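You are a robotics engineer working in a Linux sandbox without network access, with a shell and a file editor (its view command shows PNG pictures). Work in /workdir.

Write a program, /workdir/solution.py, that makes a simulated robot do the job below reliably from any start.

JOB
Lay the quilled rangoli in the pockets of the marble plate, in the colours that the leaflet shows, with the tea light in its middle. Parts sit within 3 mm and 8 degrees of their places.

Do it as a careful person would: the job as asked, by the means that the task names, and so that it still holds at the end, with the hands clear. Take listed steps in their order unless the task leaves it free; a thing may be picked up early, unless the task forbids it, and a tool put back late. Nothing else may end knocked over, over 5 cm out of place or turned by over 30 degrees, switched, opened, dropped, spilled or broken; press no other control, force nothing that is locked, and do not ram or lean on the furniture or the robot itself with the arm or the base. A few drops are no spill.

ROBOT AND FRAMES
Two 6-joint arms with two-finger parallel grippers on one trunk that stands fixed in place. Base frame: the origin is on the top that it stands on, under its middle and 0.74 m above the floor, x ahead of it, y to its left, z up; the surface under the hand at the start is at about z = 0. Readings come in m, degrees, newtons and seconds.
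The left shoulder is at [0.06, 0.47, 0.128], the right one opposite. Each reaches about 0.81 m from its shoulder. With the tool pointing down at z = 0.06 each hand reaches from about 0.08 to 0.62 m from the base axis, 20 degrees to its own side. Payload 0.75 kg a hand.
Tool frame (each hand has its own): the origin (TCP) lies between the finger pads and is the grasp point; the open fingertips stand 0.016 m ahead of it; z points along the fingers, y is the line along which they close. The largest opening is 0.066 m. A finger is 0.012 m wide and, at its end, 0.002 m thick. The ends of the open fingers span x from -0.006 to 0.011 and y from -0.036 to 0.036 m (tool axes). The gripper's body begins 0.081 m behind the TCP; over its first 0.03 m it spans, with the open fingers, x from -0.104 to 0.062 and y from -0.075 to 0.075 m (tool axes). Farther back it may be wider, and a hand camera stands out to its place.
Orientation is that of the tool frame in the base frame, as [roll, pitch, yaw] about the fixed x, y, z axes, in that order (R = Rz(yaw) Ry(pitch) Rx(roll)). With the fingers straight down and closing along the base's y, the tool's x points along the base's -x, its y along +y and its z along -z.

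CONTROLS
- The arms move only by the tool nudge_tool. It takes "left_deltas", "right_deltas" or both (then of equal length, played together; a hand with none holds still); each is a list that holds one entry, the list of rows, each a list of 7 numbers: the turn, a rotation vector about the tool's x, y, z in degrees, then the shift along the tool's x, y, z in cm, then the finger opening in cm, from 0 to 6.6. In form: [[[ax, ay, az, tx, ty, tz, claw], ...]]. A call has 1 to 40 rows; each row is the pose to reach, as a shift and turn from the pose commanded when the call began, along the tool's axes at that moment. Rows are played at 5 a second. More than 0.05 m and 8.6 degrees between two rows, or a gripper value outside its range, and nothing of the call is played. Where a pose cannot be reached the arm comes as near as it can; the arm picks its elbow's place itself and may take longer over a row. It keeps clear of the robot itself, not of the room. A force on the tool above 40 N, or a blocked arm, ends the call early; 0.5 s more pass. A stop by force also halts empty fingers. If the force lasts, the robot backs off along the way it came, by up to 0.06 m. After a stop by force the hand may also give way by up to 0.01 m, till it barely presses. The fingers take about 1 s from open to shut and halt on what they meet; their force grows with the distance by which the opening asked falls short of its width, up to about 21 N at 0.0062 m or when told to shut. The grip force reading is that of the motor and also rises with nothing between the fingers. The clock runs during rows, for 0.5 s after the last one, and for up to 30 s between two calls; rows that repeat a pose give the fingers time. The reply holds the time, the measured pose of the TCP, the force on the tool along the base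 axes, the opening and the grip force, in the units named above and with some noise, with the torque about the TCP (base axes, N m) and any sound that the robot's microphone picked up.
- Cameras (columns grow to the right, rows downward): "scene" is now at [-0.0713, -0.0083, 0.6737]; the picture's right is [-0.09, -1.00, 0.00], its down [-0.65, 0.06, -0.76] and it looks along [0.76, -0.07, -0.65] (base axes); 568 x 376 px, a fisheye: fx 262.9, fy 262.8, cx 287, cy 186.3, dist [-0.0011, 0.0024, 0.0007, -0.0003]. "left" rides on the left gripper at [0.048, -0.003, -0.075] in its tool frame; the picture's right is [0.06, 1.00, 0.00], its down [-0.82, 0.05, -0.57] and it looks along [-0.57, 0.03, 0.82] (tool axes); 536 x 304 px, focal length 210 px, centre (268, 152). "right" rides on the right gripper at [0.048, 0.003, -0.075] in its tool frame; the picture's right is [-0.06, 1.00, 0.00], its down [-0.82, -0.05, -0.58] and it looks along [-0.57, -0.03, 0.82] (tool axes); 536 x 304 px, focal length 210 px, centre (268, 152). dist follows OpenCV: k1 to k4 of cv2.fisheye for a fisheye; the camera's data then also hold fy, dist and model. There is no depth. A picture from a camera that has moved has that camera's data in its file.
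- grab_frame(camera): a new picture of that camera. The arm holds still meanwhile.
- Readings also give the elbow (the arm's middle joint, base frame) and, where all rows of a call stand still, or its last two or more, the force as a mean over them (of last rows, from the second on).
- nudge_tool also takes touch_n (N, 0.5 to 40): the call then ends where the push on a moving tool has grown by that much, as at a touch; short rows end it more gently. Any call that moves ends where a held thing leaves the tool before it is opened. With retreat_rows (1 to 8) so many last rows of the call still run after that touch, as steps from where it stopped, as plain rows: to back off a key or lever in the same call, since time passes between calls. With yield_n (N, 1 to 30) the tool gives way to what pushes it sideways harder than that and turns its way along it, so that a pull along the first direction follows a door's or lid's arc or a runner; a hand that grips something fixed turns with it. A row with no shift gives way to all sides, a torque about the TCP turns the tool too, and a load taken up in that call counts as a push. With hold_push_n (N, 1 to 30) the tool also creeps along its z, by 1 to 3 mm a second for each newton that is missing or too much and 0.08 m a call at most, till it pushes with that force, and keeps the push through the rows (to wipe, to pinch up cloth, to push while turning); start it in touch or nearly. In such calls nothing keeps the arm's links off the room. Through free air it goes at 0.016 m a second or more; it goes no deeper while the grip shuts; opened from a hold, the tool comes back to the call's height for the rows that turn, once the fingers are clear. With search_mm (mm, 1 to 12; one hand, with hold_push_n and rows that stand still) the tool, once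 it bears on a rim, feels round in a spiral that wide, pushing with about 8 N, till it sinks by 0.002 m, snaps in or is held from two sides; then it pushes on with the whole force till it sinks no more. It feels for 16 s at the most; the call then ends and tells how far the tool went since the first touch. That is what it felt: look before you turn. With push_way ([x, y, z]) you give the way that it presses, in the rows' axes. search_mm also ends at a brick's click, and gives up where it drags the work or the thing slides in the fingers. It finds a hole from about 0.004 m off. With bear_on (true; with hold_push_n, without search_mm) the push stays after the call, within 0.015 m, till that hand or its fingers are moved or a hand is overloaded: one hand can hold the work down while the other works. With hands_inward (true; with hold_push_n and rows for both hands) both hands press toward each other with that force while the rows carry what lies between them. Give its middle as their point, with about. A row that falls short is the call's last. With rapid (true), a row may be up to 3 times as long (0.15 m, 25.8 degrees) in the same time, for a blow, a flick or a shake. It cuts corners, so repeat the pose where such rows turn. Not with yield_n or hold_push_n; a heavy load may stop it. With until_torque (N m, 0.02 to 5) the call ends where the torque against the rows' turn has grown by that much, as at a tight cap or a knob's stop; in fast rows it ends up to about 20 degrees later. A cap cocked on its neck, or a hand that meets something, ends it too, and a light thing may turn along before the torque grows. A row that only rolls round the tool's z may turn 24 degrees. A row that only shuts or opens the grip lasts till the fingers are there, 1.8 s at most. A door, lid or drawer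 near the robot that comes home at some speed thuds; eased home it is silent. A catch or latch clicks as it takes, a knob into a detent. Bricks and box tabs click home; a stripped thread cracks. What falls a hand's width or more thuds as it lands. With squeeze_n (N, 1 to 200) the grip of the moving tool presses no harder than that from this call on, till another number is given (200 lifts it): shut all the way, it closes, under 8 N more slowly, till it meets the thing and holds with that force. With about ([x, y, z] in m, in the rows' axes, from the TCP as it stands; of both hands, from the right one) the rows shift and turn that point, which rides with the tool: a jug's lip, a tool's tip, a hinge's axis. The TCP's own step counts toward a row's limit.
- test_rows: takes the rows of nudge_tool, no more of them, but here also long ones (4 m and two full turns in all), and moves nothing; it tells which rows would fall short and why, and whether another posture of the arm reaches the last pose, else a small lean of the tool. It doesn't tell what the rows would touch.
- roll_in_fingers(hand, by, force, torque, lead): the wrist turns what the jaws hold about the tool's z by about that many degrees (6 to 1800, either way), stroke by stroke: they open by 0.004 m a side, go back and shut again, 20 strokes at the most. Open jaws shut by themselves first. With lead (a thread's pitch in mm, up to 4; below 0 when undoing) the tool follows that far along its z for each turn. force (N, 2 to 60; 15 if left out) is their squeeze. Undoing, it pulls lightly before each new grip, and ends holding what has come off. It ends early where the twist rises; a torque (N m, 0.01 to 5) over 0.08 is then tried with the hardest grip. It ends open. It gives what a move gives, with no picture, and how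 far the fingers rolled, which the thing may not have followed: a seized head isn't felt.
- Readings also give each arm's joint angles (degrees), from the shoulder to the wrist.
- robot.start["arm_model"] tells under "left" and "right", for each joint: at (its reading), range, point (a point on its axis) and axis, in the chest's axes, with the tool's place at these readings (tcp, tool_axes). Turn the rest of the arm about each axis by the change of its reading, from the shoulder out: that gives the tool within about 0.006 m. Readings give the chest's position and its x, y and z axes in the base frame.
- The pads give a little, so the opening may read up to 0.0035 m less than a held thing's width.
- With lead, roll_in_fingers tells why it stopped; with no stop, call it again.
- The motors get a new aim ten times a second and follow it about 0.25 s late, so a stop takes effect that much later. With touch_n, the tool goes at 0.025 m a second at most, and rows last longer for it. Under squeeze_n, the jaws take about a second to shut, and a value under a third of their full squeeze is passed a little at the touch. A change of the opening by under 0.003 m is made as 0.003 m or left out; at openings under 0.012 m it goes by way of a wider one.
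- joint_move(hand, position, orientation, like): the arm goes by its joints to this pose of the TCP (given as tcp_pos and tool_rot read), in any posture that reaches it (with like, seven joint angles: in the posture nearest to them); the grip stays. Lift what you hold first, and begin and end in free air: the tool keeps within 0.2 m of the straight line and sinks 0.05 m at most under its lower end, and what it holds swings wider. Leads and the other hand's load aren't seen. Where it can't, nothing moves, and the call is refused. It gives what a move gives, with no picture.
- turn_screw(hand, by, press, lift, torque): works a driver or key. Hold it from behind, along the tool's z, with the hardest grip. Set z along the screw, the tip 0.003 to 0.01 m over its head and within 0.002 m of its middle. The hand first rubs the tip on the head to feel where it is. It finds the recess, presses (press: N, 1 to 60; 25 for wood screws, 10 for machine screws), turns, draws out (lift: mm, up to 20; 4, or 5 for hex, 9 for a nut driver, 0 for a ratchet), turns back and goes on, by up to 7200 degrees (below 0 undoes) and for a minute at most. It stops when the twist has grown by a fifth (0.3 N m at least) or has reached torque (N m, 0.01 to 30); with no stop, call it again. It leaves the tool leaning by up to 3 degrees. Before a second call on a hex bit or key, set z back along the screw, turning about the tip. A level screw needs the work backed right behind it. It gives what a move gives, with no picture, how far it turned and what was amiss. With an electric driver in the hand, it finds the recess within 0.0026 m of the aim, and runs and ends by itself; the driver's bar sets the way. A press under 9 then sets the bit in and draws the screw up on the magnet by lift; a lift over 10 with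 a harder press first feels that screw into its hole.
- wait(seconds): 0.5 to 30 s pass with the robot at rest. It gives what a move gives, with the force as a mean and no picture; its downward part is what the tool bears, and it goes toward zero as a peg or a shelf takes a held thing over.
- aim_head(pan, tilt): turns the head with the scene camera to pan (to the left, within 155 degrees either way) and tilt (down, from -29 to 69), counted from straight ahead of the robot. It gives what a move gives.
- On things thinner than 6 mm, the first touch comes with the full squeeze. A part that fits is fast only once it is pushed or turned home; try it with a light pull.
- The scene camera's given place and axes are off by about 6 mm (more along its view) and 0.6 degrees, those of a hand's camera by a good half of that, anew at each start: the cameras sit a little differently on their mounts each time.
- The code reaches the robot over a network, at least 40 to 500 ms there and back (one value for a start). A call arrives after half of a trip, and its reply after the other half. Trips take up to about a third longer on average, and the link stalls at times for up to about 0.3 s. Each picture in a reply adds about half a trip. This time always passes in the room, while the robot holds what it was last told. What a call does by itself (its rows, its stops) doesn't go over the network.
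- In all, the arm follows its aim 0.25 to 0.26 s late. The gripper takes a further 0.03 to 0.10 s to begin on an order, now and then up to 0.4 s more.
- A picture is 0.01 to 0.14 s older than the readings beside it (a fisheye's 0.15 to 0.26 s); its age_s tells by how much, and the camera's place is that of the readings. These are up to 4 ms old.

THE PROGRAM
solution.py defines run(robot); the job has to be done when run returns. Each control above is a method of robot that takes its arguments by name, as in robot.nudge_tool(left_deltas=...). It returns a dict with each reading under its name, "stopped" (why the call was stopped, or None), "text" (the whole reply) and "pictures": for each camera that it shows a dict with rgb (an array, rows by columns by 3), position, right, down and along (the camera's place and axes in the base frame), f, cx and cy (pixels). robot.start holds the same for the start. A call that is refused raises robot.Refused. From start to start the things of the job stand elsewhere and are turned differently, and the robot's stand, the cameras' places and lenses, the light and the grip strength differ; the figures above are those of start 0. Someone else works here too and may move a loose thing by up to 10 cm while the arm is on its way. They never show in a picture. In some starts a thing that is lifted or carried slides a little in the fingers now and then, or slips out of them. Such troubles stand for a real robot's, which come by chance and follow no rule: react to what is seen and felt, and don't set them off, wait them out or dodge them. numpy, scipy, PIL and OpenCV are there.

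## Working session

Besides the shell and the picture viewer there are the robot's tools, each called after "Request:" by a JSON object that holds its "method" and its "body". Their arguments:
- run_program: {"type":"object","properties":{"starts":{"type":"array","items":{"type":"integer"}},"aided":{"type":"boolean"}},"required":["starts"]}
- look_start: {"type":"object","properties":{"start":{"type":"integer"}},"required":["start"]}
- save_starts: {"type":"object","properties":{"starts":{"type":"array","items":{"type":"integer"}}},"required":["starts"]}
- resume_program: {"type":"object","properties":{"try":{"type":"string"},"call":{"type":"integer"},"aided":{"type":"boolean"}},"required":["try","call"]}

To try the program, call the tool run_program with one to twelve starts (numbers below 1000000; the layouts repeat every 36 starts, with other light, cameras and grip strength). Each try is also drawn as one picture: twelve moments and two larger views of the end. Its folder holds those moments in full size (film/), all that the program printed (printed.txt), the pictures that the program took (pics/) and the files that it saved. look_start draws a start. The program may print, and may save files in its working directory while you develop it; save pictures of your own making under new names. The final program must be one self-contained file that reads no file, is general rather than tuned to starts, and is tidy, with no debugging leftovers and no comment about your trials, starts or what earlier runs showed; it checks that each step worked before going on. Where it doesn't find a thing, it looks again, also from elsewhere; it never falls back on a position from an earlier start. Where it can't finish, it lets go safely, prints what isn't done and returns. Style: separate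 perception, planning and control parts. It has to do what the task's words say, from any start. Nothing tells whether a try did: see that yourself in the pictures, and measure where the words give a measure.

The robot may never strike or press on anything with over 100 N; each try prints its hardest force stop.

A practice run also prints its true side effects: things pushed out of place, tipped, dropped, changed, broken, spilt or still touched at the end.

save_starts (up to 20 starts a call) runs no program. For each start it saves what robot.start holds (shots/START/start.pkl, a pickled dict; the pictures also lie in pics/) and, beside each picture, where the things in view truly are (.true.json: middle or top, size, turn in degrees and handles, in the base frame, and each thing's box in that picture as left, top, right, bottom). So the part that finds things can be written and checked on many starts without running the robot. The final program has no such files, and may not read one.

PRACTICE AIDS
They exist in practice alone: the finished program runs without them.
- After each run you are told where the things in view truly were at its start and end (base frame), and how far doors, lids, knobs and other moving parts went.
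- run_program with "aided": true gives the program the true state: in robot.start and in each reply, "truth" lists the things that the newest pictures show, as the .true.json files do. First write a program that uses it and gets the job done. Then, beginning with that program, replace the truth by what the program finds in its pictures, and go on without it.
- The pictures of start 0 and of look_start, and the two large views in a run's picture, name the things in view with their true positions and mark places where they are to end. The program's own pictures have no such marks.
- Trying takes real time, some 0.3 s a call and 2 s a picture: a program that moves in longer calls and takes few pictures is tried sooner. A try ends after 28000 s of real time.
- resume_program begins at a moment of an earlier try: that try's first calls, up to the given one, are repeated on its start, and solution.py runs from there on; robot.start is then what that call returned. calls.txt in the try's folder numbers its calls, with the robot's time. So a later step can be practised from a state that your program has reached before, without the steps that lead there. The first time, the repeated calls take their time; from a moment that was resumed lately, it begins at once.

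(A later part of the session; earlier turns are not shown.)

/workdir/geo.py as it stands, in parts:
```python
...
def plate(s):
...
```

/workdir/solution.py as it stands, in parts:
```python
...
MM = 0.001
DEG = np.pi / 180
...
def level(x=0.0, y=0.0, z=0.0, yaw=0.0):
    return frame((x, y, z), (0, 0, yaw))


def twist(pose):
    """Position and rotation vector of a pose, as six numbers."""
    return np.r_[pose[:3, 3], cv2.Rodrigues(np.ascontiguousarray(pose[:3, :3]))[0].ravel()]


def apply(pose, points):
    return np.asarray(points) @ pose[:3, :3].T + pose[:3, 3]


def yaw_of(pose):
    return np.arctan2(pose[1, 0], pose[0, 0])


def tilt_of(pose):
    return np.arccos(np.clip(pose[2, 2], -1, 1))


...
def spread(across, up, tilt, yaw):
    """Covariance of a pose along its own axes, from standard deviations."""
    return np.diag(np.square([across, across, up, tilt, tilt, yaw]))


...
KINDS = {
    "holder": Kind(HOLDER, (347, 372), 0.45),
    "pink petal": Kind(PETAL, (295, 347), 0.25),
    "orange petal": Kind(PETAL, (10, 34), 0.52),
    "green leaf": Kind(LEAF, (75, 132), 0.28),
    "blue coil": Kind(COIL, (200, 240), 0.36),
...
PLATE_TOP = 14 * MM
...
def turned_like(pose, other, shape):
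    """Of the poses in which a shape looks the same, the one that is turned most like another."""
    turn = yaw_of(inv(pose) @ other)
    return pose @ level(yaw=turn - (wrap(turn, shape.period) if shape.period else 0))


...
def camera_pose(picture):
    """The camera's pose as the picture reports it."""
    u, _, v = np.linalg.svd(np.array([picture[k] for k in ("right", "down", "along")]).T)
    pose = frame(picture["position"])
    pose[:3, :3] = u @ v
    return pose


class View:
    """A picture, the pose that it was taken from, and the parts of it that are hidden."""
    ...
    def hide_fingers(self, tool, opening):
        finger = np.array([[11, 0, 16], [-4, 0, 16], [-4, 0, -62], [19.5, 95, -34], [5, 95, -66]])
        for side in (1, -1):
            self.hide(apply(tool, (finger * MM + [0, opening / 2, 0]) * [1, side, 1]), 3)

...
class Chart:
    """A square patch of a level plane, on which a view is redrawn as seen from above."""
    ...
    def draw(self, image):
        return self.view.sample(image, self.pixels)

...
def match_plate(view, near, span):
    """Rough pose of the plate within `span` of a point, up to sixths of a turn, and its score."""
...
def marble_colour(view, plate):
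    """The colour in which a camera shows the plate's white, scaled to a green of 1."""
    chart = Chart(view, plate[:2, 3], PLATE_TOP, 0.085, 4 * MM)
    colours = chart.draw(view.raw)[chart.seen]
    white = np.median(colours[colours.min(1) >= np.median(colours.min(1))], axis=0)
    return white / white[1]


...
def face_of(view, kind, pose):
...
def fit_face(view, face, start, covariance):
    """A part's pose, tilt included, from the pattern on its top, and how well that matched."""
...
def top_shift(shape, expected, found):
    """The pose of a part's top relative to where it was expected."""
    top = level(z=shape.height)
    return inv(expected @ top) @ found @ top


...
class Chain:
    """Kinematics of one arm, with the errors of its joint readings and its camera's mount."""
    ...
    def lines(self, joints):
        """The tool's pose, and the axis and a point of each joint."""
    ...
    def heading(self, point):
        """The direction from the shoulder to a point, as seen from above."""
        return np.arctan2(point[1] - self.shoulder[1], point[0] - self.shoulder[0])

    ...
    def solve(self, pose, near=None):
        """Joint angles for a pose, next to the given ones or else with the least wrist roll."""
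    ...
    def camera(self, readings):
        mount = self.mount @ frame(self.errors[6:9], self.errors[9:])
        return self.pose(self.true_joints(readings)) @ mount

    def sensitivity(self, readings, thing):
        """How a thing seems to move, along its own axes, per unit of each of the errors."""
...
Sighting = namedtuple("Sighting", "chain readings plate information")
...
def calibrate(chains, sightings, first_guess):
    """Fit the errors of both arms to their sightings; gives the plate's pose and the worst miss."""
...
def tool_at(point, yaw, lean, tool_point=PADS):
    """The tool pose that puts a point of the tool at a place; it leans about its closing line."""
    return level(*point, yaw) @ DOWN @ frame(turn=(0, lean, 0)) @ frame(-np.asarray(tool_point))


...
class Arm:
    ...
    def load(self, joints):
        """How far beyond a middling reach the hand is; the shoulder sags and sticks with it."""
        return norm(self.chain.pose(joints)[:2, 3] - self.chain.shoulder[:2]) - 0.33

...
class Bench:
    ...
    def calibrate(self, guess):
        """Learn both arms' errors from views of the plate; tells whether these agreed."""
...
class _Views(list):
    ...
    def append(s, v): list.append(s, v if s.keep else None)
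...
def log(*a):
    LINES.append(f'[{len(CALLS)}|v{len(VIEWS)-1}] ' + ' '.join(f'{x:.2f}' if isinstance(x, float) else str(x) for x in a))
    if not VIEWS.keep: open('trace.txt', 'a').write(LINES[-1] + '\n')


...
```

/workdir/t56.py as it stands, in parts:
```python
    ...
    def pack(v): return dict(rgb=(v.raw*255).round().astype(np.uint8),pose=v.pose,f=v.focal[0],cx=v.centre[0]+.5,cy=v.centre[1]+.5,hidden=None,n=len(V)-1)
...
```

```bash
cd /workdir && cat t55.py; cat t56.py; ls v/tr; ls; cat replay.py; cat anom.py
```

```text
import glob,pickle,sys,numpy as np,cv2,json
g={}; exec(open('solution.py').read().split('import resource')[0].replace('#D','#D'),g)
g['log']=lambda *a:None
globals().update(g)
np.set_printoptions(precision=2,suppress=True,linewidth=200)
# per run and hand: marble white, and the hue/saturation of wood and mat in the first parked/survey views
for d in sorted(glob.glob('runs/02[245]_*')):
    start,calls=pickle.load(open(d+'/log.pkl','rb'))
    out=[]
    for h in('left','right'):
        P=[c[2]['pictures'][h] for c in calls if c[0]=='grab_frame' and c[1]['camera']==h]
        whites=[]
        for p in P[:7]:
            v=View(p,camera_pose(p)); s,pl=match_plate(v,(0.32,0),0.15)
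            ch=Chart(v,pl[:2,3],PLATE_TOP,0.085,4*MM); col=ch.draw(v.raw)[ch.seen]
            whites.append(np.r_[marble_colour(v,pl),(col.max(1)>0.985).mean()])
        w=whites[-1]
        H=[]
        for p in P[7:12]:
            v=View(p,camera_pose(p),w[:3]); hsv=v.hsv[:110].reshape(-1,3)
            m=(hsv[:,0]>15)&(hsv[:,0]<70)&(hsv[:,1]>0.12)&(hsv[:,1]<0.55)&(hsv[:,2]>0.4); H.append(hsv[m])
        H=np.vstack(H)
        out.append(f'{h[0]} w{w[[0,2]]} clip{w[3]:.2f} hue{np.percentile(H[:,0],[10,50,90]).round()} sat{np.percentile(H[:,1],[10,50,90])}')
    print(d[9:],*out)
import sys,pickle,numpy as np
from replay import Fake,End
def go(name):
    d='runs/'+name
    g={}; exec(compile(open(d+'/solution.py').read(),'sol','exec'),g)
    B,J=g['Bench'],g['Job']; T=[]; V=g['VIEWS']; S=[]
    def pack(v): return dict(rgb=(v.raw*255).round().astype(np.uint8),pose=v.pose,f=v.focal[0],cx=v.centre[0]+.5,cy=v.centre[1]+.5,hidden=None,n=len(V)-1)
    def rec(kind,arm,**k):
        if not T: return
        T[-1].append(dict(what=kind,view=pack(V[-1]),tool=arm.pose,opening=arm.opening,hand=arm.hand,white=arm.white,readings=arm.readings.copy(),aim=arm.aim.copy(),**k))
    o1,o2,o3,o4,o5,o6,o7=B.inspect,J.close_in,J.see_load,J.look_at_laid,g['sits_in'],J.insert,B.sight_plate
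    def close_in(s,arm,part,move): T.append([]); return o2(s,arm,part,move)
    def inspect(s,arm,part,cov=None):
        r=o1(s,arm,part,cov); rec('inspect',arm,kind=part.kind,pose=None if r[0] is None else r[0].pose); return r
    def see_load(s,arm,view):
        before=s.load.held; r=o3(s,arm,view); rec('load',arm,before=before,held=s.load.held,ok=r); return r
    def look_at_laid(s,arm,pocket):
        r=o4(s,arm,pocket); rec('laid',arm,seat=r[1],pocket=g['POCKETS'].index(pocket)); return r
    def sits_in(pocket,seat,pose):
        r=o5(pocket,seat,pose); T[-1].append(dict(what='check',found=pose,ok=r)); return r
    def insert(s,arm,seat,depth):
        r=o6(s,arm,seat,depth); T[-1].append(dict(what='insert',z=r,seat=seat)); return r
    def sight(s,arm,near):
        r=o7(s,arm,near)
        if r: S.append(dict(hand=arm.hand,readings=r.readings,plate=r.plate,info=r.information,aim=arm.aim.copy(),cal=True))
        return r
    o8=B.see_plate
    def see_plate(s,view):
        fits=[]; of=g['fit_plate']
        g['fit_plate']=lambda *a:(fits.append(of(*a)),fits[-1])[1]
        r=o8(s,view); g['fit_plate']=of
        if r is not None: S.append(dict(hand=s.busy.hand,readings=s.busy.readings,plate=np.linalg.inv(view.pose)@r,info=fits[0].information,aim=s.busy.aim.copy(),cal=False))
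        return r
    B.inspect,J.close_in,J.see_load,J.look_at_laid,g['sits_in'],J.insert,B.sight_plate,B.see_plate=inspect,close_in,see_load,look_at_laid,sits_in,insert,sight,see_plate
    F=Fake(d); F.calls=F.calls[:900]
    try: g['run'](F)
    except End as e: pass
    pickle.dump((T,S,F.start),open(f'v/tr/{name}.pkl','wb'))
for n in sys.argv[1:]: go(n)
022_start39.pkl
022_start47.pkl
022_start52.pkl
022_start69.pkl
024_start46.pkl
024_start49.pkl
024_start51.pkl
024_start53.pkl
024_start54.pkl
024_start55.pkl
025_start56.pkl
025_start58.pkl
025_start60.pkl
025_start61.pkl
025_start62.pkl
025_start63.pkl
025_start64.pkl
025_start65.pkl
025_start67.pkl
025_start70.pkl
anom.py
build.py
cal1.pkl
chk.pkl
e1.py
e2.py
e3.py
e4.py
e5.py
e60.py
e61.py
e62.py
e63.py
e64.py
e65.py
e66.py
ed.py
geo.py
kin.py
mont.py
ov.py
pics
pics.py
pv.py
replay.py
runs
shots
solution.py
src
src_c2
src_c3
src_c4
src_c5
src_c6
start0
summ.py
summ2.py
t1.py
t10.py
t11.py
t12.py
t13.py
t14.py
t15.py
t16.py
t17.py
t18.py
t19.py
t2.py
t20.py
t21.py
t22.py
t23.py
t24.py
t25.py
t26.py
t27.py
t28.py
t29.py
t3.py
t30.py
t31.py
t32.py
t33.py
t34.py
t35.py
t36.py
t37.py
t38.py
t39.py
t4.py
t40.py
t41.py
t42.py
t43.py
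t44.py
t45.py
t46.py
t47.py
t5.py
t50.py
t51.py
t52.py
t53.py
t54.py
t55.py
t56.py
t6.py
t7.py
t8.py
t9.py
up.py
v
views.py
import pickle,sys,os
class End(BaseException): pass
class Fake:
    class Refused(Exception): pass
    replay=True
    def __init__(s,d): s.start,s.calls=pickle.load(open(d+'/log.pkl','rb')); s.i=0
    def __getattr__(s,n):
        def f(**k):
            if s.i>=len(s.calls) or s.calls[s.i][0]!=n: raise End(s.i)
            s.i+=1; r=s.calls[s.i-1][2]
            if isinstance(r,str): raise s.Refused(r)
            return r
        return f
def replay(d,src=None):
    g={}; exec(compile(open(src or d+'/solution.py').read(),'sol','exec'),g)
    try: g['run'](Fake(d))
    except End as e: print('replay ended at',e)
    return g
def overlay(v,scale=2,box=None):
    import cv2,numpy as np
    im=(v.raw[:,:,::-1]*255).astype(np.uint8).copy()
    e=cv2.morphologyEx(v.hidden,cv2.MORPH_GRADIENT,np.ones((2,2),np.uint8))>0; im[e]=(255,255,0)
    im=cv2.resize(im,None,fx=scale,fy=scale,interpolation=cv2.INTER_CUBIC)
    for m,t,g in getattr(v,'dbg',[]):
        for a,b,c in zip(m,t,g):
            cv2.circle(im,tuple((((a+.5)*scale-.5)*16).astype(int)),16,(0,255,0) if c else (0,0,255),-1,cv2.LINE_AA,4)
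    if box: im=im[box[1]*scale:box[3]*scale,box[0]*scale:box[2]*scale]
    return im
import sys,re,subprocess
t=subprocess.run(['python3','summ.py',sys.argv[1]],capture_output=True,text=True).stdout
for blk in t.split('## ')[1:]:
    name,rest=blk.split('\n',1); E=rest.strip().split(' | ')
    out=[E[0].strip()]
    for e in E[1:]:
        tilt=[float(x) for x in re.findall(r' t(\d+\.\d)',e)]
        odd=re.search(r'REJ|PUTB|INTERR|STOP|STUDY|look|insp|held|unseen|plate|REVIEW|sight|\*|top|Trace',e) or (tilt and max(tilt)>2.4) or re.search(r'face0\.[0-4]',e)
        if odd: out.append(re.sub(r'(0\.\d\d)\d+',r'\1',e))
    print(name[5:],f'n{len(E)-1} relays {rest.count("RELAY")}:',' | '.join(out))
```

```bash
cd /workdir && cat > t57.py <<'EOF'
import glob,pickle,sys,numpy as np,cv2,json
g={}; exec(open('solution.py').read().split('import resource')[0].replace('#D','#D'),g)
g['log']=lambda *a:None
globals().update(g)
np.set_printoptions(precision=2,suppress=True,linewidth=200)
def marble(view,plate):
    chart=Chart(view,plate[:2,3],PLATE_TOP,0.085,3*MM)
    col=chart.draw(view.raw)[chart.seen]
    return col
def white_of(col):
    bright=col[col.min(1)>=0.75*np.percentile(col.min(1),80)]
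    ok=bright[bright.max(1)<0.96]
    if len(ok)<20: return np.ones(3),len(ok)
    ok=ok[ok.min(1)>=np.median(ok.min(1))]
    w=np.median(ok/ok[:,1:2],axis=0); return w,len(ok)
for d in sorted(glob.glob('runs/02[245]_*')):
    start,calls=pickle.load(open(d+'/log.pkl','rb'))
    out=[]
    for h in('left','right'):
        P=[c[2]['pictures'][h] for c in calls if c[0]=='grab_frame' and c[1]['camera']==h]
        cols=[]
        for p in P[:7]:
            v=View(p,camera_pose(p)); s,pl=match_plate(v,(0.32,0),0.15)
            cols.append(marble(v,pl)); old=marble_colour(v,pl)
        w,n=white_of(np.vstack(cols))
        H=[]
        for p in P[7:12]:
            v=View(p,camera_pose(p),w[:3]); hsv=v.hsv[:110].reshape(-1,3)
            m=(hsv[:,0]>15)&(hsv[:,0]<70)&(hsv[:,1]>0.12)&(hsv[:,1]<0.55)&(hsv[:,2]>0.4); H.append(hsv[m])
        H=np.vstack(H)
        out.append(f'{h[0]} old{old[[0,2]]} w{w[[0,2]]} n{n} hue{np.percentile(H[:,0],[10,50,90]).round()} sat{np.percentile(H[:,1],[10,50,90])}')
    print(d[9:],*out)
EOF
python3 t57.py
```

```text
start39 l old[1.01 0.98] w[1.01 0.98] n5508 hue[34. 36. 37.] sat[0.26 0.29 0.33] r old[1.01 0.98] w[1.01 0.98] n5718 hue[34. 36. 38.] sat[0.26 0.33 0.36]
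start47 l old[1.05 0.95] w[1.04 0.95] n5226 hue[35. 37. 38.] sat[0.23 0.28 0.31] r old[1.03 0.96] w[1.02 0.96] n5573 hue[34. 36. 37.] sat[0.25 0.33 0.35]
start52 l old[1.03 0.95] w[1.03 0.95] n5757 hue[35. 36. 37.] sat[0.25 0.28 0.31] r old[1.   0.98] w[1.   0.98] n4482 hue[34. 36. 38.] sat[0.26 0.32 0.35]
start69 l old[1.01 0.97] w[1.01 0.98] n5617 hue[35. 36. 37.] sat[0.23 0.28 0.31] r old[1.02 0.95] w[1.02 0.95] n3761 hue[35. 36. 38.] sat[0.26 0.32 0.35]
start46 l old[1.01 0.99] w[1.01 0.99] n6047 hue[35. 36. 37.] sat[0.26 0.3  0.33] r old[0.98 1.  ] w[0.97 1.  ] n5869 hue[35. 37. 38.] sat[0.26 0.31 0.34]
start49 l old[0.98 0.99] w[0.98 1.  ] n5348 hue[35. 36. 38.] sat[0.25 0.29 0.32] r old[1.   0.98] w[1.   0.99] n5834 hue[35. 36. 37.] sat[0.27 0.33 0.35]
start51 l old[1.01 0.94] w[1.01 0.94] n4686 hue[34. 35. 36.] sat[0.25 0.28 0.31] r old[1.03 0.95] w[1.03 0.95] n5238 hue[35. 36. 38.] sat[0.26 0.32 0.35]
start53 l old[1.05 0.95] w[1.06 0.94] n4007 hue[34. 36. 38.] sat[0.23 0.28 0.31] r old[1.07 0.89] w[1.02 0.97] n1620 hue[34. 36. 38.] sat[0.24 0.31 0.35]
start54 l old[1.   1.01] w[1.   1.01] n5326 hue[35. 36. 37.] sat[0.24 0.29 0.32] r old[1.01 0.98] w[1.01 0.99] n5644 hue[34. 36. 37.] sat[0.25 0.33 0.35]
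start55 l old[0.99 0.99] w[0.99 0.99] n5246 hue[34. 36. 37.] sat[0.25 0.29 0.32] r old[0.98 0.98] w[0.98 0.98] n5611 hue[35. 36. 38.] sat[0.26 0.33 0.36]
start56 l old[1.01 0.94] w[1.01 0.95] n5345 hue[35. 36. 38.] sat[0.25 0.28 0.31] r old[1.02 0.95] w[1.02 0.95] n5467 hue[35. 36. 38.] sat[0.27 0.33 0.36]
start58 l old[1.03 0.95] w[1.03 0.95] n4363 hue[33. 35. 36.] sat[0.24 0.27 0.3 ] r old[1.03 0.96] w[1.03 0.96] n5139 hue[34. 35. 37.] sat[0.27 0.32 0.35]
start60 l old[1.04 0.92] w[1.03 0.92] n5472 hue[34. 35. 37.] sat[0.24 0.28 0.31] r old[1. 1.] w[0.95 0.98] n702 hue[36. 38. 41.] sat[0.22 0.28 0.31]
start61 l old[1.02 0.96] w[1.01 0.96] n5510 hue[34. 36. 37.] sat[0.24 0.28 0.32] r old[1.01 0.97] w[1.01 0.97] n3571 hue[35. 36. 38.] sat[0.25 0.32 0.35]
start62 l old[0.73 0.84] w[1.03 0.97] n4913 hue[35. 36. 38.] sat[0.26 0.3  0.33] r old[0.95 1.02] w[0.95 1.02] n4013 hue[35. 36. 38.] sat[0.26 0.31 0.34]
start63 l old[1.   0.98] w[1.   0.99] n5400 hue[35. 36. 37.] sat[0.26 0.29 0.33] r old[1.03 0.96] w[1.03 0.96] n4628 hue[34. 36. 38.] sat[0.27 0.33 0.36]
start64 l old[1.05 0.92] w[1.05 0.93] n5737 hue[34. 36. 37.] sat[0.23 0.28 0.32] r old[1.03 0.95] w[1.03 0.95] n4228 hue[35. 36. 38.] sat[0.25 0.33 0.35]
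start65 l old[1.02 0.96] w[1.02 0.97] n5409 hue[35. 36. 37.] sat[0.26 0.3  0.33] r old[1.01 0.93] w[1.01 0.93] n5906 hue[35. 37. 38.] sat[0.25 0.33 0.36]
start67 l old[1.03 0.95] w[1.03 0.95] n5603 hue[35. 36. 37.] sat[0.25 0.29 0.33] r old[1. 1.] w[1.02 0.96] n3634 hue[35. 36. 38.] sat[0.25 0.33 0.36]
start70 l old[1.03 0.96] w[1.03 0.97] n5775 hue[34. 36. 38.] sat[0.24 0.29 0.33] r old[1. 1.] w[0.99 0.98] n2967 hue[35. 36. 38.] sat[0.25 0.32 0.34]
```

```bash
cd /workdir && cp -r src src_c7 && cat > t58.py <<'EOF'
import glob,pickle,sys,numpy as np,cv2
g={}; exec(open('solution.py').read().split('import resource')[0],g)
g['log']=lambda *a:None
globals().update(g)
np.set_printoptions(precision=2,suppress=True,linewidth=200)
U=np.r_[[1000]*3,[1/DEG]*3]
def mk(r):
    v=View(r['view'],r['view']['pose'],r['white']); v.hide_fingers(r['tool'],r['opening']); return v
def depth(part,near,far,lat):
    # the face of the near view at trial depths, matched in the far view
    kind,pose=part
    face=face_of(near,kind,pose)
    f,score=fit_face(far,face,pose,spread(3*MM,6*MM,0.05*DEG,0.3*DEG))
    return twist(top_shift(KINDS[kind].shape,pose,f)),score,f
R=[]
for fn in sorted(glob.glob('v/tr/*.pkl')):
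    T,S,start=pickle.load(open(fn,'rb'))
    for t in T:
        I=[r for r in t if r['what']=='inspect' and r['pose'] is not None]
        C=[r for r in t if r['what']=='check']; L=[r for r in t if r['what']=='laid']
        if len(I)!=2 or not C or I[1]['kind'] in('holder','tea light') or L[0]['seat'] is None: continue
        kind=I[1]['kind']; sh=KINDS[kind].shape
        miss=top_shift(sh,turned_like(L[0]['seat'],C[0]['found'],sh),C[0]['found'])
        far,near=mk(I[0]),mk(I[1])
        tw,score,f=depth((kind,I[1]['pose']),near,far,0)
        top=apply(I[1]['pose'],[0,0,sh.height]); top2=apply(f,[0,0,sh.height])
        R.append(dict(run=fn[5:-4],hand=I[1]['hand'],kind=kind,pose=I[1]['pose'],z=miss[2,3],tilt=tilt_of(miss),score=score,top=top,top2=top2,cn=near.pose[:3,3],cf=far.pose[:3,3],cl=L[0]['view']['pose'][:3,3],seat=L[0]['seat'],ok=C[0]['ok']))
pickle.dump(R,open('v/depth.pkl','wb'))
EOF
time python3 t58.py && cat > t59.py <<'EOF'
import pickle,numpy as np
from numpy.linalg import norm
np.set_printoptions(precision=2,suppress=True,linewidth=200)
R=pickle.load(open('v/depth.pkl','rb'))
X=[]
for r in R:
    if r['tilt']>np.radians(2.5): continue
    hn=r['cn'][2]-r['top'][2]; hf=r['cf'][2]-r['top'][2]; hl=r['cl'][2]-r['seat'][2,3]-0.015
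    d_true=r['z']*hn/hl       # how much deeper the part really lay
    # scale: face scaled by k; near depth k*hn, far depth k*(cf-top2)
    hf2=r['cf'][2]-r['top2'][2]
    k=(r['cf'][2]-r['cn'][2])/(hf2-hn); d_scale=(k-1)*hn
    # parallax: rays
    a=(r['top']-r['cn'])[:2]/hn; b=(r['top2']-r['cf'])[:2]/hf2
    # lateral positions at plane top_z-d : cn+a(hn+d) , cf+b(hf+d)
    e0=(r['cn'][:2]+a*hn)-(r['cf'][:2]+b*hf); s=a-b
    d_par=-(e0@s)/(s@s); side=np.cross(s/norm(s),e0)
    X.append((d_true*1e3,d_scale*1e3,d_par*1e3,side*1e3,r['score'],r['run'],r['hand'],r['kind'],r['pose'][:3,3]))
A=np.array([x[:5] for x in X],float)
print(len(A),'sd true',A[:,0].std(),'mean',A[:,0].mean())
for i,n in((1,'scale'),(2,'par')):
    e=A[:,i]-A[:,0]; print(n,'mean',np.median(e),'mad sd',1.48*np.median(abs(e-np.median(e))),'sd',e.std(),'corr',np.corrcoef(A[:,0],A[:,i])[0,1])
print('side',A[:,3].std())
import itertools
for k,gr in itertools.groupby(sorted(X,key=lambda x:(x[5],x[6])),key=lambda x:(x[5],x[6])):
    gr=np.array([x[:5] for x in gr],float); print(k,len(gr),'true',gr[:,0].mean().round(2),gr[:,0].std().round(2),'scale',gr[:,1].mean().round(2),gr[:,1].std().round(2),'par',gr[:,2].mean().round(2),gr[:,2].std().round(2))
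EOF
python3 t59.py
```

```text
real	0m0.692s
user	0m0.777s
sys	0m0.090s
Traceback (most recent call last):
  File "/workdir/t59.py", line 20, in <module>
    print(len(A),'sd true',A[:,0].std(),'mean',A[:,0].mean())
                           ~^^^^^
IndexError: too many indices for array: array is 1-dimensional, but 2 were indexed
```

```bash
cd /workdir && ls -la v/tr | head -5; python3 -c "
import pickle
T,S,st=pickle.load(open('v/tr/025_start56.pkl','rb'))
print(len(T),len(S)); print([[r['what'] for r in t] for t in T][:5])
"; python3 t56.py 025_start56; python3 -c "
import pickle
T,S,st=pickle.load(open('v/tr/025_start56.pkl','rb'))
print(len(T),len(S)); print([[r['what'] for r in t] for t in T][:5])
"
```

```text
total 31928
drwxr-xr-x 2 agent agent    4096 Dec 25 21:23 .
drwxr-xr-x 3 agent agent    4096 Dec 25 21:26 ..
-rw-r--r-- 1 agent agent 1632571 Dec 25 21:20 022_start39.pkl
-rw-r--r-- 1 agent agent 1632577 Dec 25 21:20 022_start47.pkl
1 14
[[]]
Cannot go on: TypeError: go.<locals>.rec() got multiple values for argument 'kind'
1 14
[[]]
```

```bash
cd /workdir && sed -i "s/def rec(kind,arm,\*\*k):/def rec(what,arm,**k):/; s/dict(what=kind,view/dict(what=what,view/" t56.py && N=$(ls runs | grep -E '^02[245]_') && time (echo $N | xargs -n 5 -P 2 python3 t56.py) 2>&1 | sort | uniq -c | tail; du -sh v/tr
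```

```text
Still running in the background as job /tmp/bash_jobs.1000/dd7da24e5bda (pid 15290).
```

```bash
cd /workdir && ls -la v/tr; top -bn1 | head -12
```

```text
total 205184
drwxr-xr-x 2 agent agent     4096 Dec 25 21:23 .
drwxr-xr-x 3 agent agent     4096 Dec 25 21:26 ..
-rw-r--r-- 1 agent agent 46229596 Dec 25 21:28 022_start39.pkl
-rw-r--r-- 1 agent agent 43291216 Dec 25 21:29 022_start47.pkl
-rw-r--r-- 1 agent agent  1631910 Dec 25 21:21 022_start52.pkl
-rw-r--r-- 1 agent agent  1632576 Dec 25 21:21 022_start69.pkl
-rw-r--r-- 1 agent agent  1632582 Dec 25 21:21 024_start46.pkl
-rw-r--r-- 1 agent agent 51621406 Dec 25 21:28 024_start49.pkl
-rw-r--r-- 1 agent agent 42801194 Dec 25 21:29 024_start51.pkl
-rw-r--r-- 1 agent agent  1631922 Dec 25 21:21 024_start53.pkl
-rw-r--r-- 1 agent agent  1632577 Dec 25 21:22 024_start54.pkl
-rw-r--r-- 1 agent agent  1632573 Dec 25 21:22 024_start55.pkl
-rw-r--r-- 1 agent agent  1632569 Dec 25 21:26 025_start56.pkl
-rw-r--r-- 1 agent agent  1632578 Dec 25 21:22 025_start58.pkl
-rw-r--r-- 1 agent agent  1632580 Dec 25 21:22 025_start60.pkl
-rw-r--r-- 1 agent agent  1632577 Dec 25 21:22 025_start61.pkl
-rw-r--r-- 1 agent agent  1632581 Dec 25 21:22 025_start62.pkl
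-rw-r--r-- 1 agent agent  1632578 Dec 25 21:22 025_start63.pkl
-rw-r--r-- 1 agent agent  1632573 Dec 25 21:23 025_start64.pkl
-rw-r--r-- 1 agent agent  1632577 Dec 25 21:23 025_start65.pkl
-rw-r--r-- 1 agent agent  1632571 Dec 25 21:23 025_start67.pkl
-rw-r--r-- 1 agent agent  1632576 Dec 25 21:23 025_start70.pkl
top - 21:47:50 up 11:27,  0 users,  load average: 4.88, 4.74, 3.62
Tasks: 90 total, 3 running, 85 sleep, 2 d-sleep, 0 stopped, 0 zombie
%Cpu(s):  0.0 us, 72.2 sy,  0.0 ni,  2.2 id, 15.6 wa,  0.0 hi,  1.1 si,  8.9 st 
MiB Mem :   3984.7 total,     80.4 free,   3904.3 used,     46.3 buff/cache     
MiB Swap:      0.0 total,      0.0 free,      0.0 used.     80.4 avail Mem 

  PID USER      PR  NI    VIRT    RES    SHR S  %CPU  %MEM     TIME+ COMMAND
   51 root      20   0       0      0      0 R  43.0   0.0  16:15.98 kswapd0
15302 agent     20   0 2448836   1.8g    248 R  17.7  47.2   7:06.87 python3.13
15303 agent     20   0 2478276   1.9g    248 D  17.7  47.9   6:45.78 python3.13
15399 root       0 -20       0      0      0 I   5.1   0.0   0:06.13 kworker/1+
  435 root      20   0   22380  12320   1172 D   2.5   0.3  11:42.94 python3.13
```

```bash
cd /workdir && kill -- -$(cat /tmp/bash_jobs.1000/dd7da24e5bda/pid); sleep 3; python3 - <<'EOF'
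s=open('t56.py').read()
s=s.replace("    def pack(v):","    def app(self,v):\n        if len(self): self[-1]=None\n        list.append(self,v)\n    type(V).append=app\n    def pack(v):")
open('t56.py','w').write(s)
EOF
N=$(ls runs | grep -E '^02[245]_' | grep -vE 'start(39|47|49|51)$'); time (echo $N | OMP_NUM_THREADS=1 OPENBLAS_NUM_THREADS=1 timeout 560 xargs -n 1 -P 2 python3 t56.py) 2>&1 | sort | uniq -c | tail; ls -la v/tr
```

```text
      9 The rangoli is laid.
total 695744
drwxr-xr-x 2 agent agent     4096 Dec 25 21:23 .
drwxr-xr-x 3 agent agent     4096 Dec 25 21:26 ..
-rw-r--r-- 1 agent agent 46229596 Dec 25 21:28 022_start39.pkl
-rw-r--r-- 1 agent agent 43291216 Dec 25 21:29 022_start47.pkl
-rw-r--r-- 1 agent agent 53581260 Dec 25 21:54 022_start52.pkl
-rw-r--r-- 1 agent agent 42310678 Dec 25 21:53 022_start69.pkl
-rw-r--r-- 1 agent agent 43291405 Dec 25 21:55 024_start46.pkl
-rw-r--r-- 1 agent agent 51621406 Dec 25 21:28 024_start49.pkl
-rw-r--r-- 1 agent agent 42801194 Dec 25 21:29 024_start51.pkl
-rw-r--r-- 1 agent agent 47209287 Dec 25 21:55 024_start53.pkl
-rw-r--r-- 1 agent agent 44760756 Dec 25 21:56 024_start54.pkl
-rw-r--r-- 1 agent agent 44269259 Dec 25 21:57 024_start55.pkl
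-rw-r--r-- 1 agent agent 56032653 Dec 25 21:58 025_start56.pkl
-rw-r--r-- 1 agent agent 41820705 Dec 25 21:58 025_start58.pkl
-rw-r--r-- 1 agent agent 60920899 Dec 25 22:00 025_start60.pkl
-rw-r--r-- 1 agent agent 40841740 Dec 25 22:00 025_start61.pkl
-rw-r--r-- 1 agent agent 45249910 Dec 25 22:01 025_start62.pkl
-rw-r--r-- 1 agent agent  1632578 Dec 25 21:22 025_start63.pkl
-rw-r--r-- 1 agent agent  1632573 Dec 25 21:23 025_start64.pkl
-rw-r--r-- 1 agent agent  1632577 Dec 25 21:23 025_start65.pkl
-rw-r--r-- 1 agent agent  1632571 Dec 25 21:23 025_start67.pkl
-rw-r--r-- 1 agent agent  1632576 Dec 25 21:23 025_start70.pkl
real	9m20.030s
user	16m1.357s
sys	0m39.082s
```

```bash
cd /workdir && export OMP_NUM_THREADS=1 OPENBLAS_NUM_THREADS=1; (echo 025_start63 025_start64 025_start65 025_start67 025_start70 | timeout 450 xargs -n 1 -P 2 python3 t56.py) 2>&1 | sort | uniq -c
```

```text
      5 The rangoli is laid.
```

```bash
cd /workdir && export OMP_NUM_THREADS=1 OPENBLAS_NUM_THREADS=1; time python3 t58.py && python3 t59.py
```

```text
349 sd true 0.813877423180919 mean 0.02452477533557204
scale mean -0.9426573154980649 mad sd 0.6937421346589427 sd 0.8981491541071673 corr 0.6617460202621598
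par mean -0.49397390851771816 mad sd 1.703691785873217 sd 1.9890598767398733 corr 0.20001405931965424
side 0.23774408186744733
('022_start39', 'left') 11 true 0.26 0.59 scale -0.34 0.8 par 0.55 2.04
('022_start39', 'right') 6 true 1.02 0.45 scale -2.14 0.93 par -1.98 2.41
('022_start47', 'left') 9 true -0.48 0.51 scale -1.37 0.5 par -1.14 1.52
('022_start47', 'right') 9 true 0.31 0.2 scale -0.67 0.47 par 0.68 1.43
('022_start52', 'left') 12 true -0.21 1.12 scale -2.23 1.5 par -0.88 2.88
('022_start52', 'right') 7 true 0.56 0.3 scale -0.39 0.98 par 0.56 1.21
('022_start69', 'left') 9 true -0.06 0.48 scale -0.86 0.81 par -0.79 0.75
('022_start69', 'right') 9 true -0.25 0.13 scale -1.08 0.18 par -0.57 1.8
('024_start46', 'left') 9 true 0.01 0.18 scale -1.32 0.61 par -0.35 1.55
('024_start46', 'right') 9 true -0.19 0.27 scale -1.59 0.52 par -0.67 0.79
('024_start49', 'left') 9 true -1.82 0.59 scale -2.53 0.75 par -0.95 1.88
('024_start49', 'right') 8 true -0.97 0.61 scale -2.23 0.63 par -1.37 0.97
('024_start51', 'left') 9 true -0.39 0.21 scale -1.06 0.44 par -1.02 1.6
('024_start51', 'right') 9 true -0.23 0.33 scale -1.38 0.76 par -0.87 3.37
('024_start53', 'left') 12 true 0.18 0.74 scale -0.83 0.8 par -0.63 1.04
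('024_start53', 'right') 2 true 0.04 0.03 scale -2.52 0.45 par -3.28 2.11
('024_start54', 'left') 9 true 0.56 0.37 scale 0.01 0.55 par -1.16 4.73
('024_start54', 'right') 7 true 0.87 0.54 scale -2.28 0.99 par 0.66 1.0
('024_start55', 'left') 10 true 0.72 0.48 scale 0.26 0.68 par -0.59 1.8
('024_start55', 'right') 8 true -0.21 0.21 scale -1.45 0.65 par -0.76 0.92
('025_start56', 'left') 8 true 2.23 0.43 scale 2.06 0.87 par 0.53 2.46
('025_start56', 'right') 6 true 1.05 0.64 scale 0.69 0.98 par -0.77 3.2
('025_start58', 'left') 9 true -0.3 0.25 scale -1.26 0.52 par -0.6 1.05
('025_start58', 'right') 9 true 0.26 0.46 scale -1.22 0.82 par -0.06 1.17
('025_start60', 'left') 9 true 0.39 0.29 scale -0.91 1.06 par 0.14 1.82
('025_start60', 'right') 10 true 0.87 1.12 scale 0.31 1.75 par 1.43 1.62
('025_start61', 'left') 9 true 0.12 0.56 scale -0.66 1.01 par -0.91 1.08
('025_start61', 'right') 8 true 0.2 0.28 scale -2.06 0.4 par -0.44 2.09
('025_start62', 'left') 7 true -0.05 0.25 scale -0.8 0.57 par -0.49 1.39
('025_start62', 'right') 11 true 0.0 0.14 scale -0.48 0.62 par -0.39 1.05
('025_start63', 'left') 9 true -1.26 0.59 scale -1.98 0.82 par -1.58 2.26
('025_start63', 'right') 9 true 0.15 0.33 scale -0.64 0.66 par -0.65 1.2
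('025_start64', 'left') 9 true -0.55 0.44 scale -1.83 1.03 par -0.47 1.13
('025_start64', 'right') 9 true -0.24 0.25 scale -1.37 0.41 par -0.81 1.61
('025_start65', 'left') 5 true 0.08 0.16 scale -0.97 0.74 par -0.93 0.81
('025_start65', 'right') 13 true 0.17 0.45 scale -0.47 0.84 par -0.39 1.45
('025_start67', 'left') 9 true -0.09 0.22 scale -0.34 0.93 par 0.15 1.09
('025_start67', 'right') 9 true 0.08 0.3 scale -1.13 0.44 par 0.28 1.75
('025_start70', 'left') 9 true -0.47 0.47 scale -1.13 0.63 par 0.09 1.53
('025_start70', 'right') 9 true -0.52 0.45 scale -1.53 0.74 par -0.94 1.94
real	4m12.591s
user	4m12.015s
sys	0m19.860s
/workdir/t59.py:17: DeprecationWarning: Arrays of 2-dimensional vectors are deprecated. Use arrays of 3-dimensional vectors instead. (deprecated in NumPy 2.0)
  d_par=-(e0@s)/(s@s); side=np.cross(s/norm(s),e0)
```

```bash
cd /workdir && cat > t60.py <<'EOF'
# gather light-weight calibration data and the depth errors at the picks
import glob,pickle,sys,numpy as np,cv2
g={}; exec(open('solution.py').read().split('import resource')[0],g)
g['log']=lambda *a:None
globals().update(g)
D=[]
for fn in sorted(glob.glob('v/tr/*.pkl')):
    T,S,start=pickle.load(open(fn,'rb')); P=[]
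    for t in T:
        I=[r for r in t if r['what']=='inspect' and r['pose'] is not None]
        C=[r for r in t if r['what']=='check']; L=[r for r in t if r['what']=='laid']
        if len(I)!=2 or not C or I[1]['kind'] in('holder','tea light') or L[0]['seat'] is None: continue
        kind=I[1]['kind']; sh=KINDS[kind].shape
        miss=top_shift(sh,turned_like(L[0]['seat'],C[0]['found'],sh),C[0]['found'])
        if tilt_of(miss)>2.5*DEG: continue
        top=apply(I[1]['pose'],[0,0,sh.height]); cam=I[1]['view']['pose']
        hn=cam[2,3]-top[2]; hl=L[0]['view']['pose'][2,3]-L[0]['seat'][2,3]-0.015
        d=miss[2,3]*hn/hl
        truth=top+(top-cam[:3,3])*d/hn                    # where the top lay in the frame of that run
        ground=0 if I[1]['pose'][2,3]<0.002 else 0.004
        P.append(dict(hand=I[1]['hand'],readings=I[1]['readings'],aim=I[1]['aim'],local=apply(inv(cam),truth),z=ground+sh.height,d=d,kind=kind))
    for p in start['pictures'].values(): p['rgb']=None
    D.append(dict(run=fn[5:-4],S=S,P=P,start=start))
pickle.dump(D,open('v/cal.pkl','wb'))
print([(d['run'][9:],sum(s['cal'] for s in d['S']),len(d['S']),len(d['P'])) for d in D])
EOF
python3 t60.py; python3 -c "
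import pickle,numpy as np
D=pickle.load(open('/workdir/v/cal.pkl','rb'))
m=D[0]['start']['arm_model']['left']
for k,v in m.items(): print(k,v)
"; grep -h calib runs/02[245]_*/trace.txt | cut -c1-260
```

```text
[('39', 14, 56, 17), ('47', 14, 55, 18), ('52', 13, 63, 19), ('69', 14, 54, 18), ('46', 14, 55, 18), ('49', 14, 62, 17), ('51', 14, 55, 18), ('53', 13, 56, 14), ('54', 14, 56, 16), ('55', 14, 54, 18), ('56', 14, 67, 14), ('58', 14, 54, 18), ('60', 14, 58, 19), ('61', 14, 54, 17), ('62', 14, 55, 18), ('63', 14, 56, 18), ('64', 14, 56, 18), ('65', 14, 58, 18), ('67', 14, 54, 18), ('70', 14, 55, 18)]
at [50.85, 11.84, 0.0, 65.58, 0.05, 103.52, 50.6]
range [[-175.0, 175.0], [-104.0, 70.0], [0.0, 0.0], [2.0, 178.0], [-175.0, 175.0], [-105.0, 126.0], [-175.0, 175.0]]
point [[0.06, 0.47, -0.048], [0.06, 0.47, 0.0], [0.06, 0.47, 0.0], [0.1357, 0.3771, 0.2814], [0.2589, 0.2257, 0.325], [0.3205, 0.15, 0.3468], [0.3194, 0.1513, 0.2421]]
axis [[0.0, 0.0, -1.0], [0.7754, 0.6314, 0.0], [0.0, 0.0, 0.0], [0.7754, 0.6314, 0.0], [-0.6162, 0.7568, -0.2179], [0.7756, 0.6313, -0.0008], [0.0109, -0.0121, 0.9999]]
slides [False, False, False, False, False, False, False]
tcp [0.3184, 0.1525, 0.1471]
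tool_axes [[-0.9999, 0.0036, 0.0102], [0.0038, 0.9999, 0.0121], [-0.0101, 0.0121, -0.9999]]
[36|v14] calib 0.60 [353.53  51.04  14.     0.     0.    -4.16] [ 0.41  0.11 -0.07 -1.03  0.32  0.8  -0.05  1.08 -0.28 -0.26 -0.62 -0.59] [ 0.01  0.1   0.06 -0.1   0.35  1.91  0.19  0.05 -0.2   0.2  -0.24  0.18]
[36|v14] calib 0.45 [232.83  -8.21  14.     0.     0.    -6.23] [-0.11 -0.12  0.06  1.01 -0.08 -1.04  0.99  0.82 -0.73 -0.1   0.28  0.26] [-0.12 -0.06  0.2  -0.51  0.96 -0.02 -1.59  0.21  0.25 -0.43 -0.34 -0.03]
[36|v14] calib 0.92 [335.2  107.1   14.     0.     0.     0.05] [-0.42 -0.16  0.03  1.73 -0.25 -0.49 -0.19 -0.68 -0.45 -0.38  0.13  0.22] [-0.01  0.08  0.1  -0.7   0.76 -0.64 -0.48 -0.71 -0.41 -0.01  0.51  0.3 ]
[36|v14] calib 0.78 [291.23  57.3   14.     0.     0.    -2.03] [-0.33 -0.1   0.12  1.53 -1.41  1.05 -0.24 -0.51 -1.06 -0.48  0.57  0.23] [-0.46 -0.08  0.04  0.3   0.06  0.54  1.3  -0.51 -0.08 -0.82  0.33  0.16]
[36|v14] calib 0.48 [282.24  -1.82  14.     0.     0.    35.1 ] [ 0.04 -0.02  0.01  0.33 -0.42  0.72  0.6  -1.   -0.23  0.49  0.46  0.1 ] [-0.04 -0.04 -0.01 -0.25  0.15  0.94  0.38 -1.31 -0.08 -0.78  0.1   0.2 ]
[36|v14] calib 1.51 [331.25  48.87  14.     0.     0.     7.01] [-0.49 -0.19 -0.04  0.6   0.54  1.52 -1.52  0.33  1.17 -0.22 -0.3  -0.31] [-0.27 -0.1  -0.09  1.24 -0.25 -0.87  0.6  -1.43 -0.4   0.06  0.61  0.18]
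[36|v14] calib 0.77 [345.76 -52.59  14.     0.     0.    32.28] [ 0.27  0.04 -0.06 -0.92  0.19  0.69  0.62 -0.4  -0.11  0.98 -0.33 -0.45] [ 0.23 -0.02 -0.04 -0.27 -0.17 -0.38  0.8   0.36 -0.18  0.23 -0.28 -0.38]
[36|v14] calib 0.67 [324.05  99.53  14.     0.     0.     0.79] [-0.29 -0.13  0.24  0.57 -0.56  0.4  -0.39  0.17  0.1  -0.32 -0.03 -0.04] [-0.14 -0.11  0.14  0.46 -0.67 -0.46  0.34  1.14 -0.77 -0.05 -0.31 -0.37]
[36|v14] calib 0.88 [327.29 -51.42  14.     0.     0.    -5.75] [-0.29 -0.05  0.11  0.82 -0.47 -0.38 -1.    1.1   0.5  -0.99 -0.14  0.11] [ 0.17  0.15 -0.13 -0.63 -0.18 -0.47 -1.81 -0.39 -0.24  0.34 -0.69 -0.33]
[36|v14] calib 0.61 [348.15  38.79  14.     0.     0.    -0.51] [ 0.24 -0.02  0.18 -0.92 -0.28  0.73  0.21 -0.32 -0.96  0.3   0.16 -0.06] [ 0.28  0.07 -0.17 -0.43 -0.32  0.9  -0.91  0.3   0.05  0.43 -0.41  0.01]
[36|v14] calib 1.42 [314.5  -14.14  14.     0.     0.    -0.87] [ 0.35  0.17  0.04 -0.81  0.19  0.91 -1.27 -0.23  1.08  0.52 -0.3  -0.23] [ 0.53  0.22  0.01 -1.52  0.32 -0.13 -0.03 -0.61 -0.2   0.58 -0.24 -0.19]
[36|v14] calib 0.47 [369.75  35.56  14.     0.     0.    35.31] [-0.05 -0.04  0.03  0.17 -0.14  0.45  0.31  0.57 -0.36 -0.11 -0.11 -0.21] [ 0.46  0.09 -0.09 -1.18 -0.12 -0.42 -0.1  -0.16 -0.27 -0.46 -0.79 -0.63]
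[36|v14] calib 0.56 [301.44 -57.57  14.     0.     0.    38.11] [-0.11 -0.09  0.16  0.31 -0.5  -2.06 -1.65  0.48 -0.96 -0.    0.29  0.84] [ 0.33  0.18 -0.17 -0.82 -0.34  0.   -0.12 -0.37  0.32  0.12 -0.24 -0.15]
[36|v14] calib 0.41 [299.7   41.58  14.     0.     0.    -2.51] [ 0.14 -0.09  0.13  0.32 -1.41 -0.33 -0.27 -0.26 -1.07 -0.07  0.32  0.33] [-0.46 -0.08  0.16  0.39 -0.04 -1.1   0.09  0.83 -0.39 -0.19  0.59  0.18]
[36|v14] calib 0.51 [362.98 -55.63  14.     0.     0.    -0.49] [ 0.45  0.07 -0.06 -0.72 -1.3   0.82 -0.11 -0.29 -0.56 -0.32 -0.26 -0.33] [-0.3   0.03 -0.06  0.27  0.09 -1.35 -0.48  1.07 -0.65 -0.14  0.02 -0.18]
[36|v14] calib 0.71 [319.06 -14.72  14.     0.     0.     2.43] [-0.11 -0.05 -0.11  0.07  0.15  1.46 -0.14  0.66  1.03 -1.66  0.2  -0.12] [-0.04  0.05 -0.02  0.28 -0.24 -0.45  0.03 -0.65  0.64  0.25 -0.07 -0.14]
[36|v14] calib 0.69 [263.94  -7.03  14.     0.     0.     0.05] [-0.38 -0.18  0.08  1.49  0.35  0.8   0.26  0.49 -0.09 -0.26 -0.58 -0.6 ] [-0.21 -0.11  0.08 -0.01  1.08  0.83 -0.55 -1.22  1.2  -0.02 -0.03  0.21]
[36|v14] calib 0.76 [ 342.53 -104.17   14.      0.      0.     -3.29] [ 0.17 -0.04 -0.01  0.47 -0.7   0.31 -0.81 -0.93 -1.13 -0.24 -0.32 -0.17] [-0.31  0.02  0.02 -0.21  0.82 -0.65  0.19  0.89  0.03  0.6   0.03 -0.14]
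[36|v14] calib 0.50 [334.36 -16.38  14.     0.     0.    -1.84] [-0.54 -0.12  0.15  1.14  0.15 -0.29 -0.61 -0.22  0.19 -0.15 -0.48 -0.2 ] [-0.01 -0.    0.05  0.17 -0.25 -0.01  0.37  0.27  0.33 -0.41  0.69  0.44]
[36|v14] calib 0.41 [309.08   4.16  14.     0.     0.    -2.51] [ 0.09 -0.12  0.1  -0.2  -0.12 -0.94  0.32 -0.46  0.19 -0.19 -0.27 -0.05] [-0.35  0.06 -0.27  0.87  0.58 -0.31  0.54  0.09  0.52 -0.91 -0.33 -0.36]
```

```bash
cd /workdir && cat > t61.py <<'EOF'
import pickle,sys,numpy as np,cv2
g={}; exec(open('solution.py').read().split('import resource')[0],g)
g['log']=lambda *a:None
globals().update(g)
np.set_printoptions(precision=2,suppress=True,linewidth=220)
D=pickle.load(open('v/cal.pkl','rb'))
def feats(ch,q,aim):
    pose,axes,pts=ch.lines(q); G=np.array([0,0,-1.])
    def mom(p,first): return np.array([axes[j]@np.cross(p-pts[j],G) if j<first else 0 for j in range(6)])
    hand=apply(pose,[-0.01,0,-0.1])
    ref=ch.solve(tool_at((0.32,0,0.1),ch.heading((0.32,0)),0))
    return dict(q=q,dq=q-ref,elbow=mom(pts[2],2),wrist=mom(pts[4],4),hand=mom(hand,6),lag=aim-q)
L=[]
for d in D:
    chains={h:Chain(d['start'],h) for h in('left','right')}
    S=[Sighting(chains[s['hand']],s['readings'],s['plate'],s['info']) for s in d['S'] if s['cal']]
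    p0=S[0].chain.camera(S[0].readings)@S[0].plate
    plate=level(*p0[:2,3],PLATE_TOP,yaw_of(p0))
    for _ in range(3): plate,worst=calibrate(list(chains.values()),S,plate)
    obs=[]
    for s in d['S']:
        ch=chains[s['hand']]; seen=ch.camera(s['readings'])@s['plate']
        obs.append(dict(hand=s['hand'],cal=s['cal'],J=ch.sensitivity(s['readings'],plate),miss=twist(inv(plate)@seen),info=s['info'],f=feats(ch,s['readings'],s['aim'])))
    pk=[]
    for p in d['P']:
        ch=chains[p['hand']]; w=apply(ch.camera(p['readings']),p['local'])
        pk.append(dict(hand=p['hand'],J=ch.sensitivity(p['readings'],level(*w))[2],miss=w[2]-p['z'],d=p['d'],f=feats(ch,p['readings'],p['aim']),at=w,kind=p['kind']))
    L.append(dict(run=d['run'],obs=obs,pk=pk,err={h:c.errors for h,c in chains.items()},worst=worst))
    print(d['run'][9:],round(worst*1e3,2),[np.mean([p['miss']*1e3 for p in pk if p['hand']==h]).round(2) for h in chains],[np.mean([-p['d']*1e3 for p in pk if p['hand']==h]).round(2) for h in chains])
pickle.dump(L,open('v/lin.pkl','wb'))
EOF
python3 t61.py
```

```text
39 0.6 [np.float64(-0.36), np.float64(-1.02)] [np.float64(-0.26), np.float64(-1.02)]
47 0.45 [np.float64(0.6), np.float64(-0.41)] [np.float64(0.48), np.float64(-0.31)]
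52 0.92 [np.float64(0.2), np.float64(-0.79)] [np.float64(0.21), np.float64(-0.56)]
69 0.78 [np.float64(0.16), np.float64(0.27)] [np.float64(0.06), np.float64(0.25)]
46 0.48 [np.float64(-0.09), np.float64(0.25)] [np.float64(-0.01), np.float64(0.19)]
49 1.51 [np.float64(1.98), np.float64(1.09)] [np.float64(1.82), np.float64(0.97)]
51 0.77 [np.float64(0.37), np.float64(0.27)] [np.float64(0.39), np.float64(0.23)]
53 0.67 [np.float64(-0.11), np.float64(-0.1)] [np.float64(-0.18), np.float64(-0.04)]
54 0.89 [np.float64(-0.64), np.float64(-0.92)] [np.float64(-0.56), np.float64(-0.87)]
55 0.62 [np.float64(-0.7), np.float64(0.31)] [np.float64(-0.72), np.float64(0.21)]
56 1.42 [np.float64(-2.33), np.float64(-1.02)] [np.float64(-2.23), np.float64(-1.05)]
58 0.47 [np.float64(0.29), np.float64(-0.32)] [np.float64(0.3), np.float64(-0.26)]
60 0.56 [np.float64(-0.41), np.float64(-1.22)] [np.float64(-0.39), np.float64(-0.87)]
61 0.41 [np.float64(-0.06), np.float64(-0.21)] [np.float64(-0.12), np.float64(-0.2)]
62 0.51 [np.float64(0.05), np.float64(-0.0)] [np.float64(0.05), np.float64(-0.0)]
63 0.72 [np.float64(1.44), np.float64(-0.14)] [np.float64(1.26), np.float64(-0.15)]
64 0.69 [np.float64(0.54), np.float64(0.24)] [np.float64(0.55), np.float64(0.24)]
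65 0.76 [np.float64(-0.01), np.float64(-0.17)] [np.float64(-0.08), np.float64(-0.17)]
67 0.5 [np.float64(0.06), np.float64(-0.12)] [np.float64(0.09), np.float64(-0.08)]
70 0.4 [np.float64(0.48), np.float64(0.55)] [np.float64(0.47), np.float64(0.52)]
```

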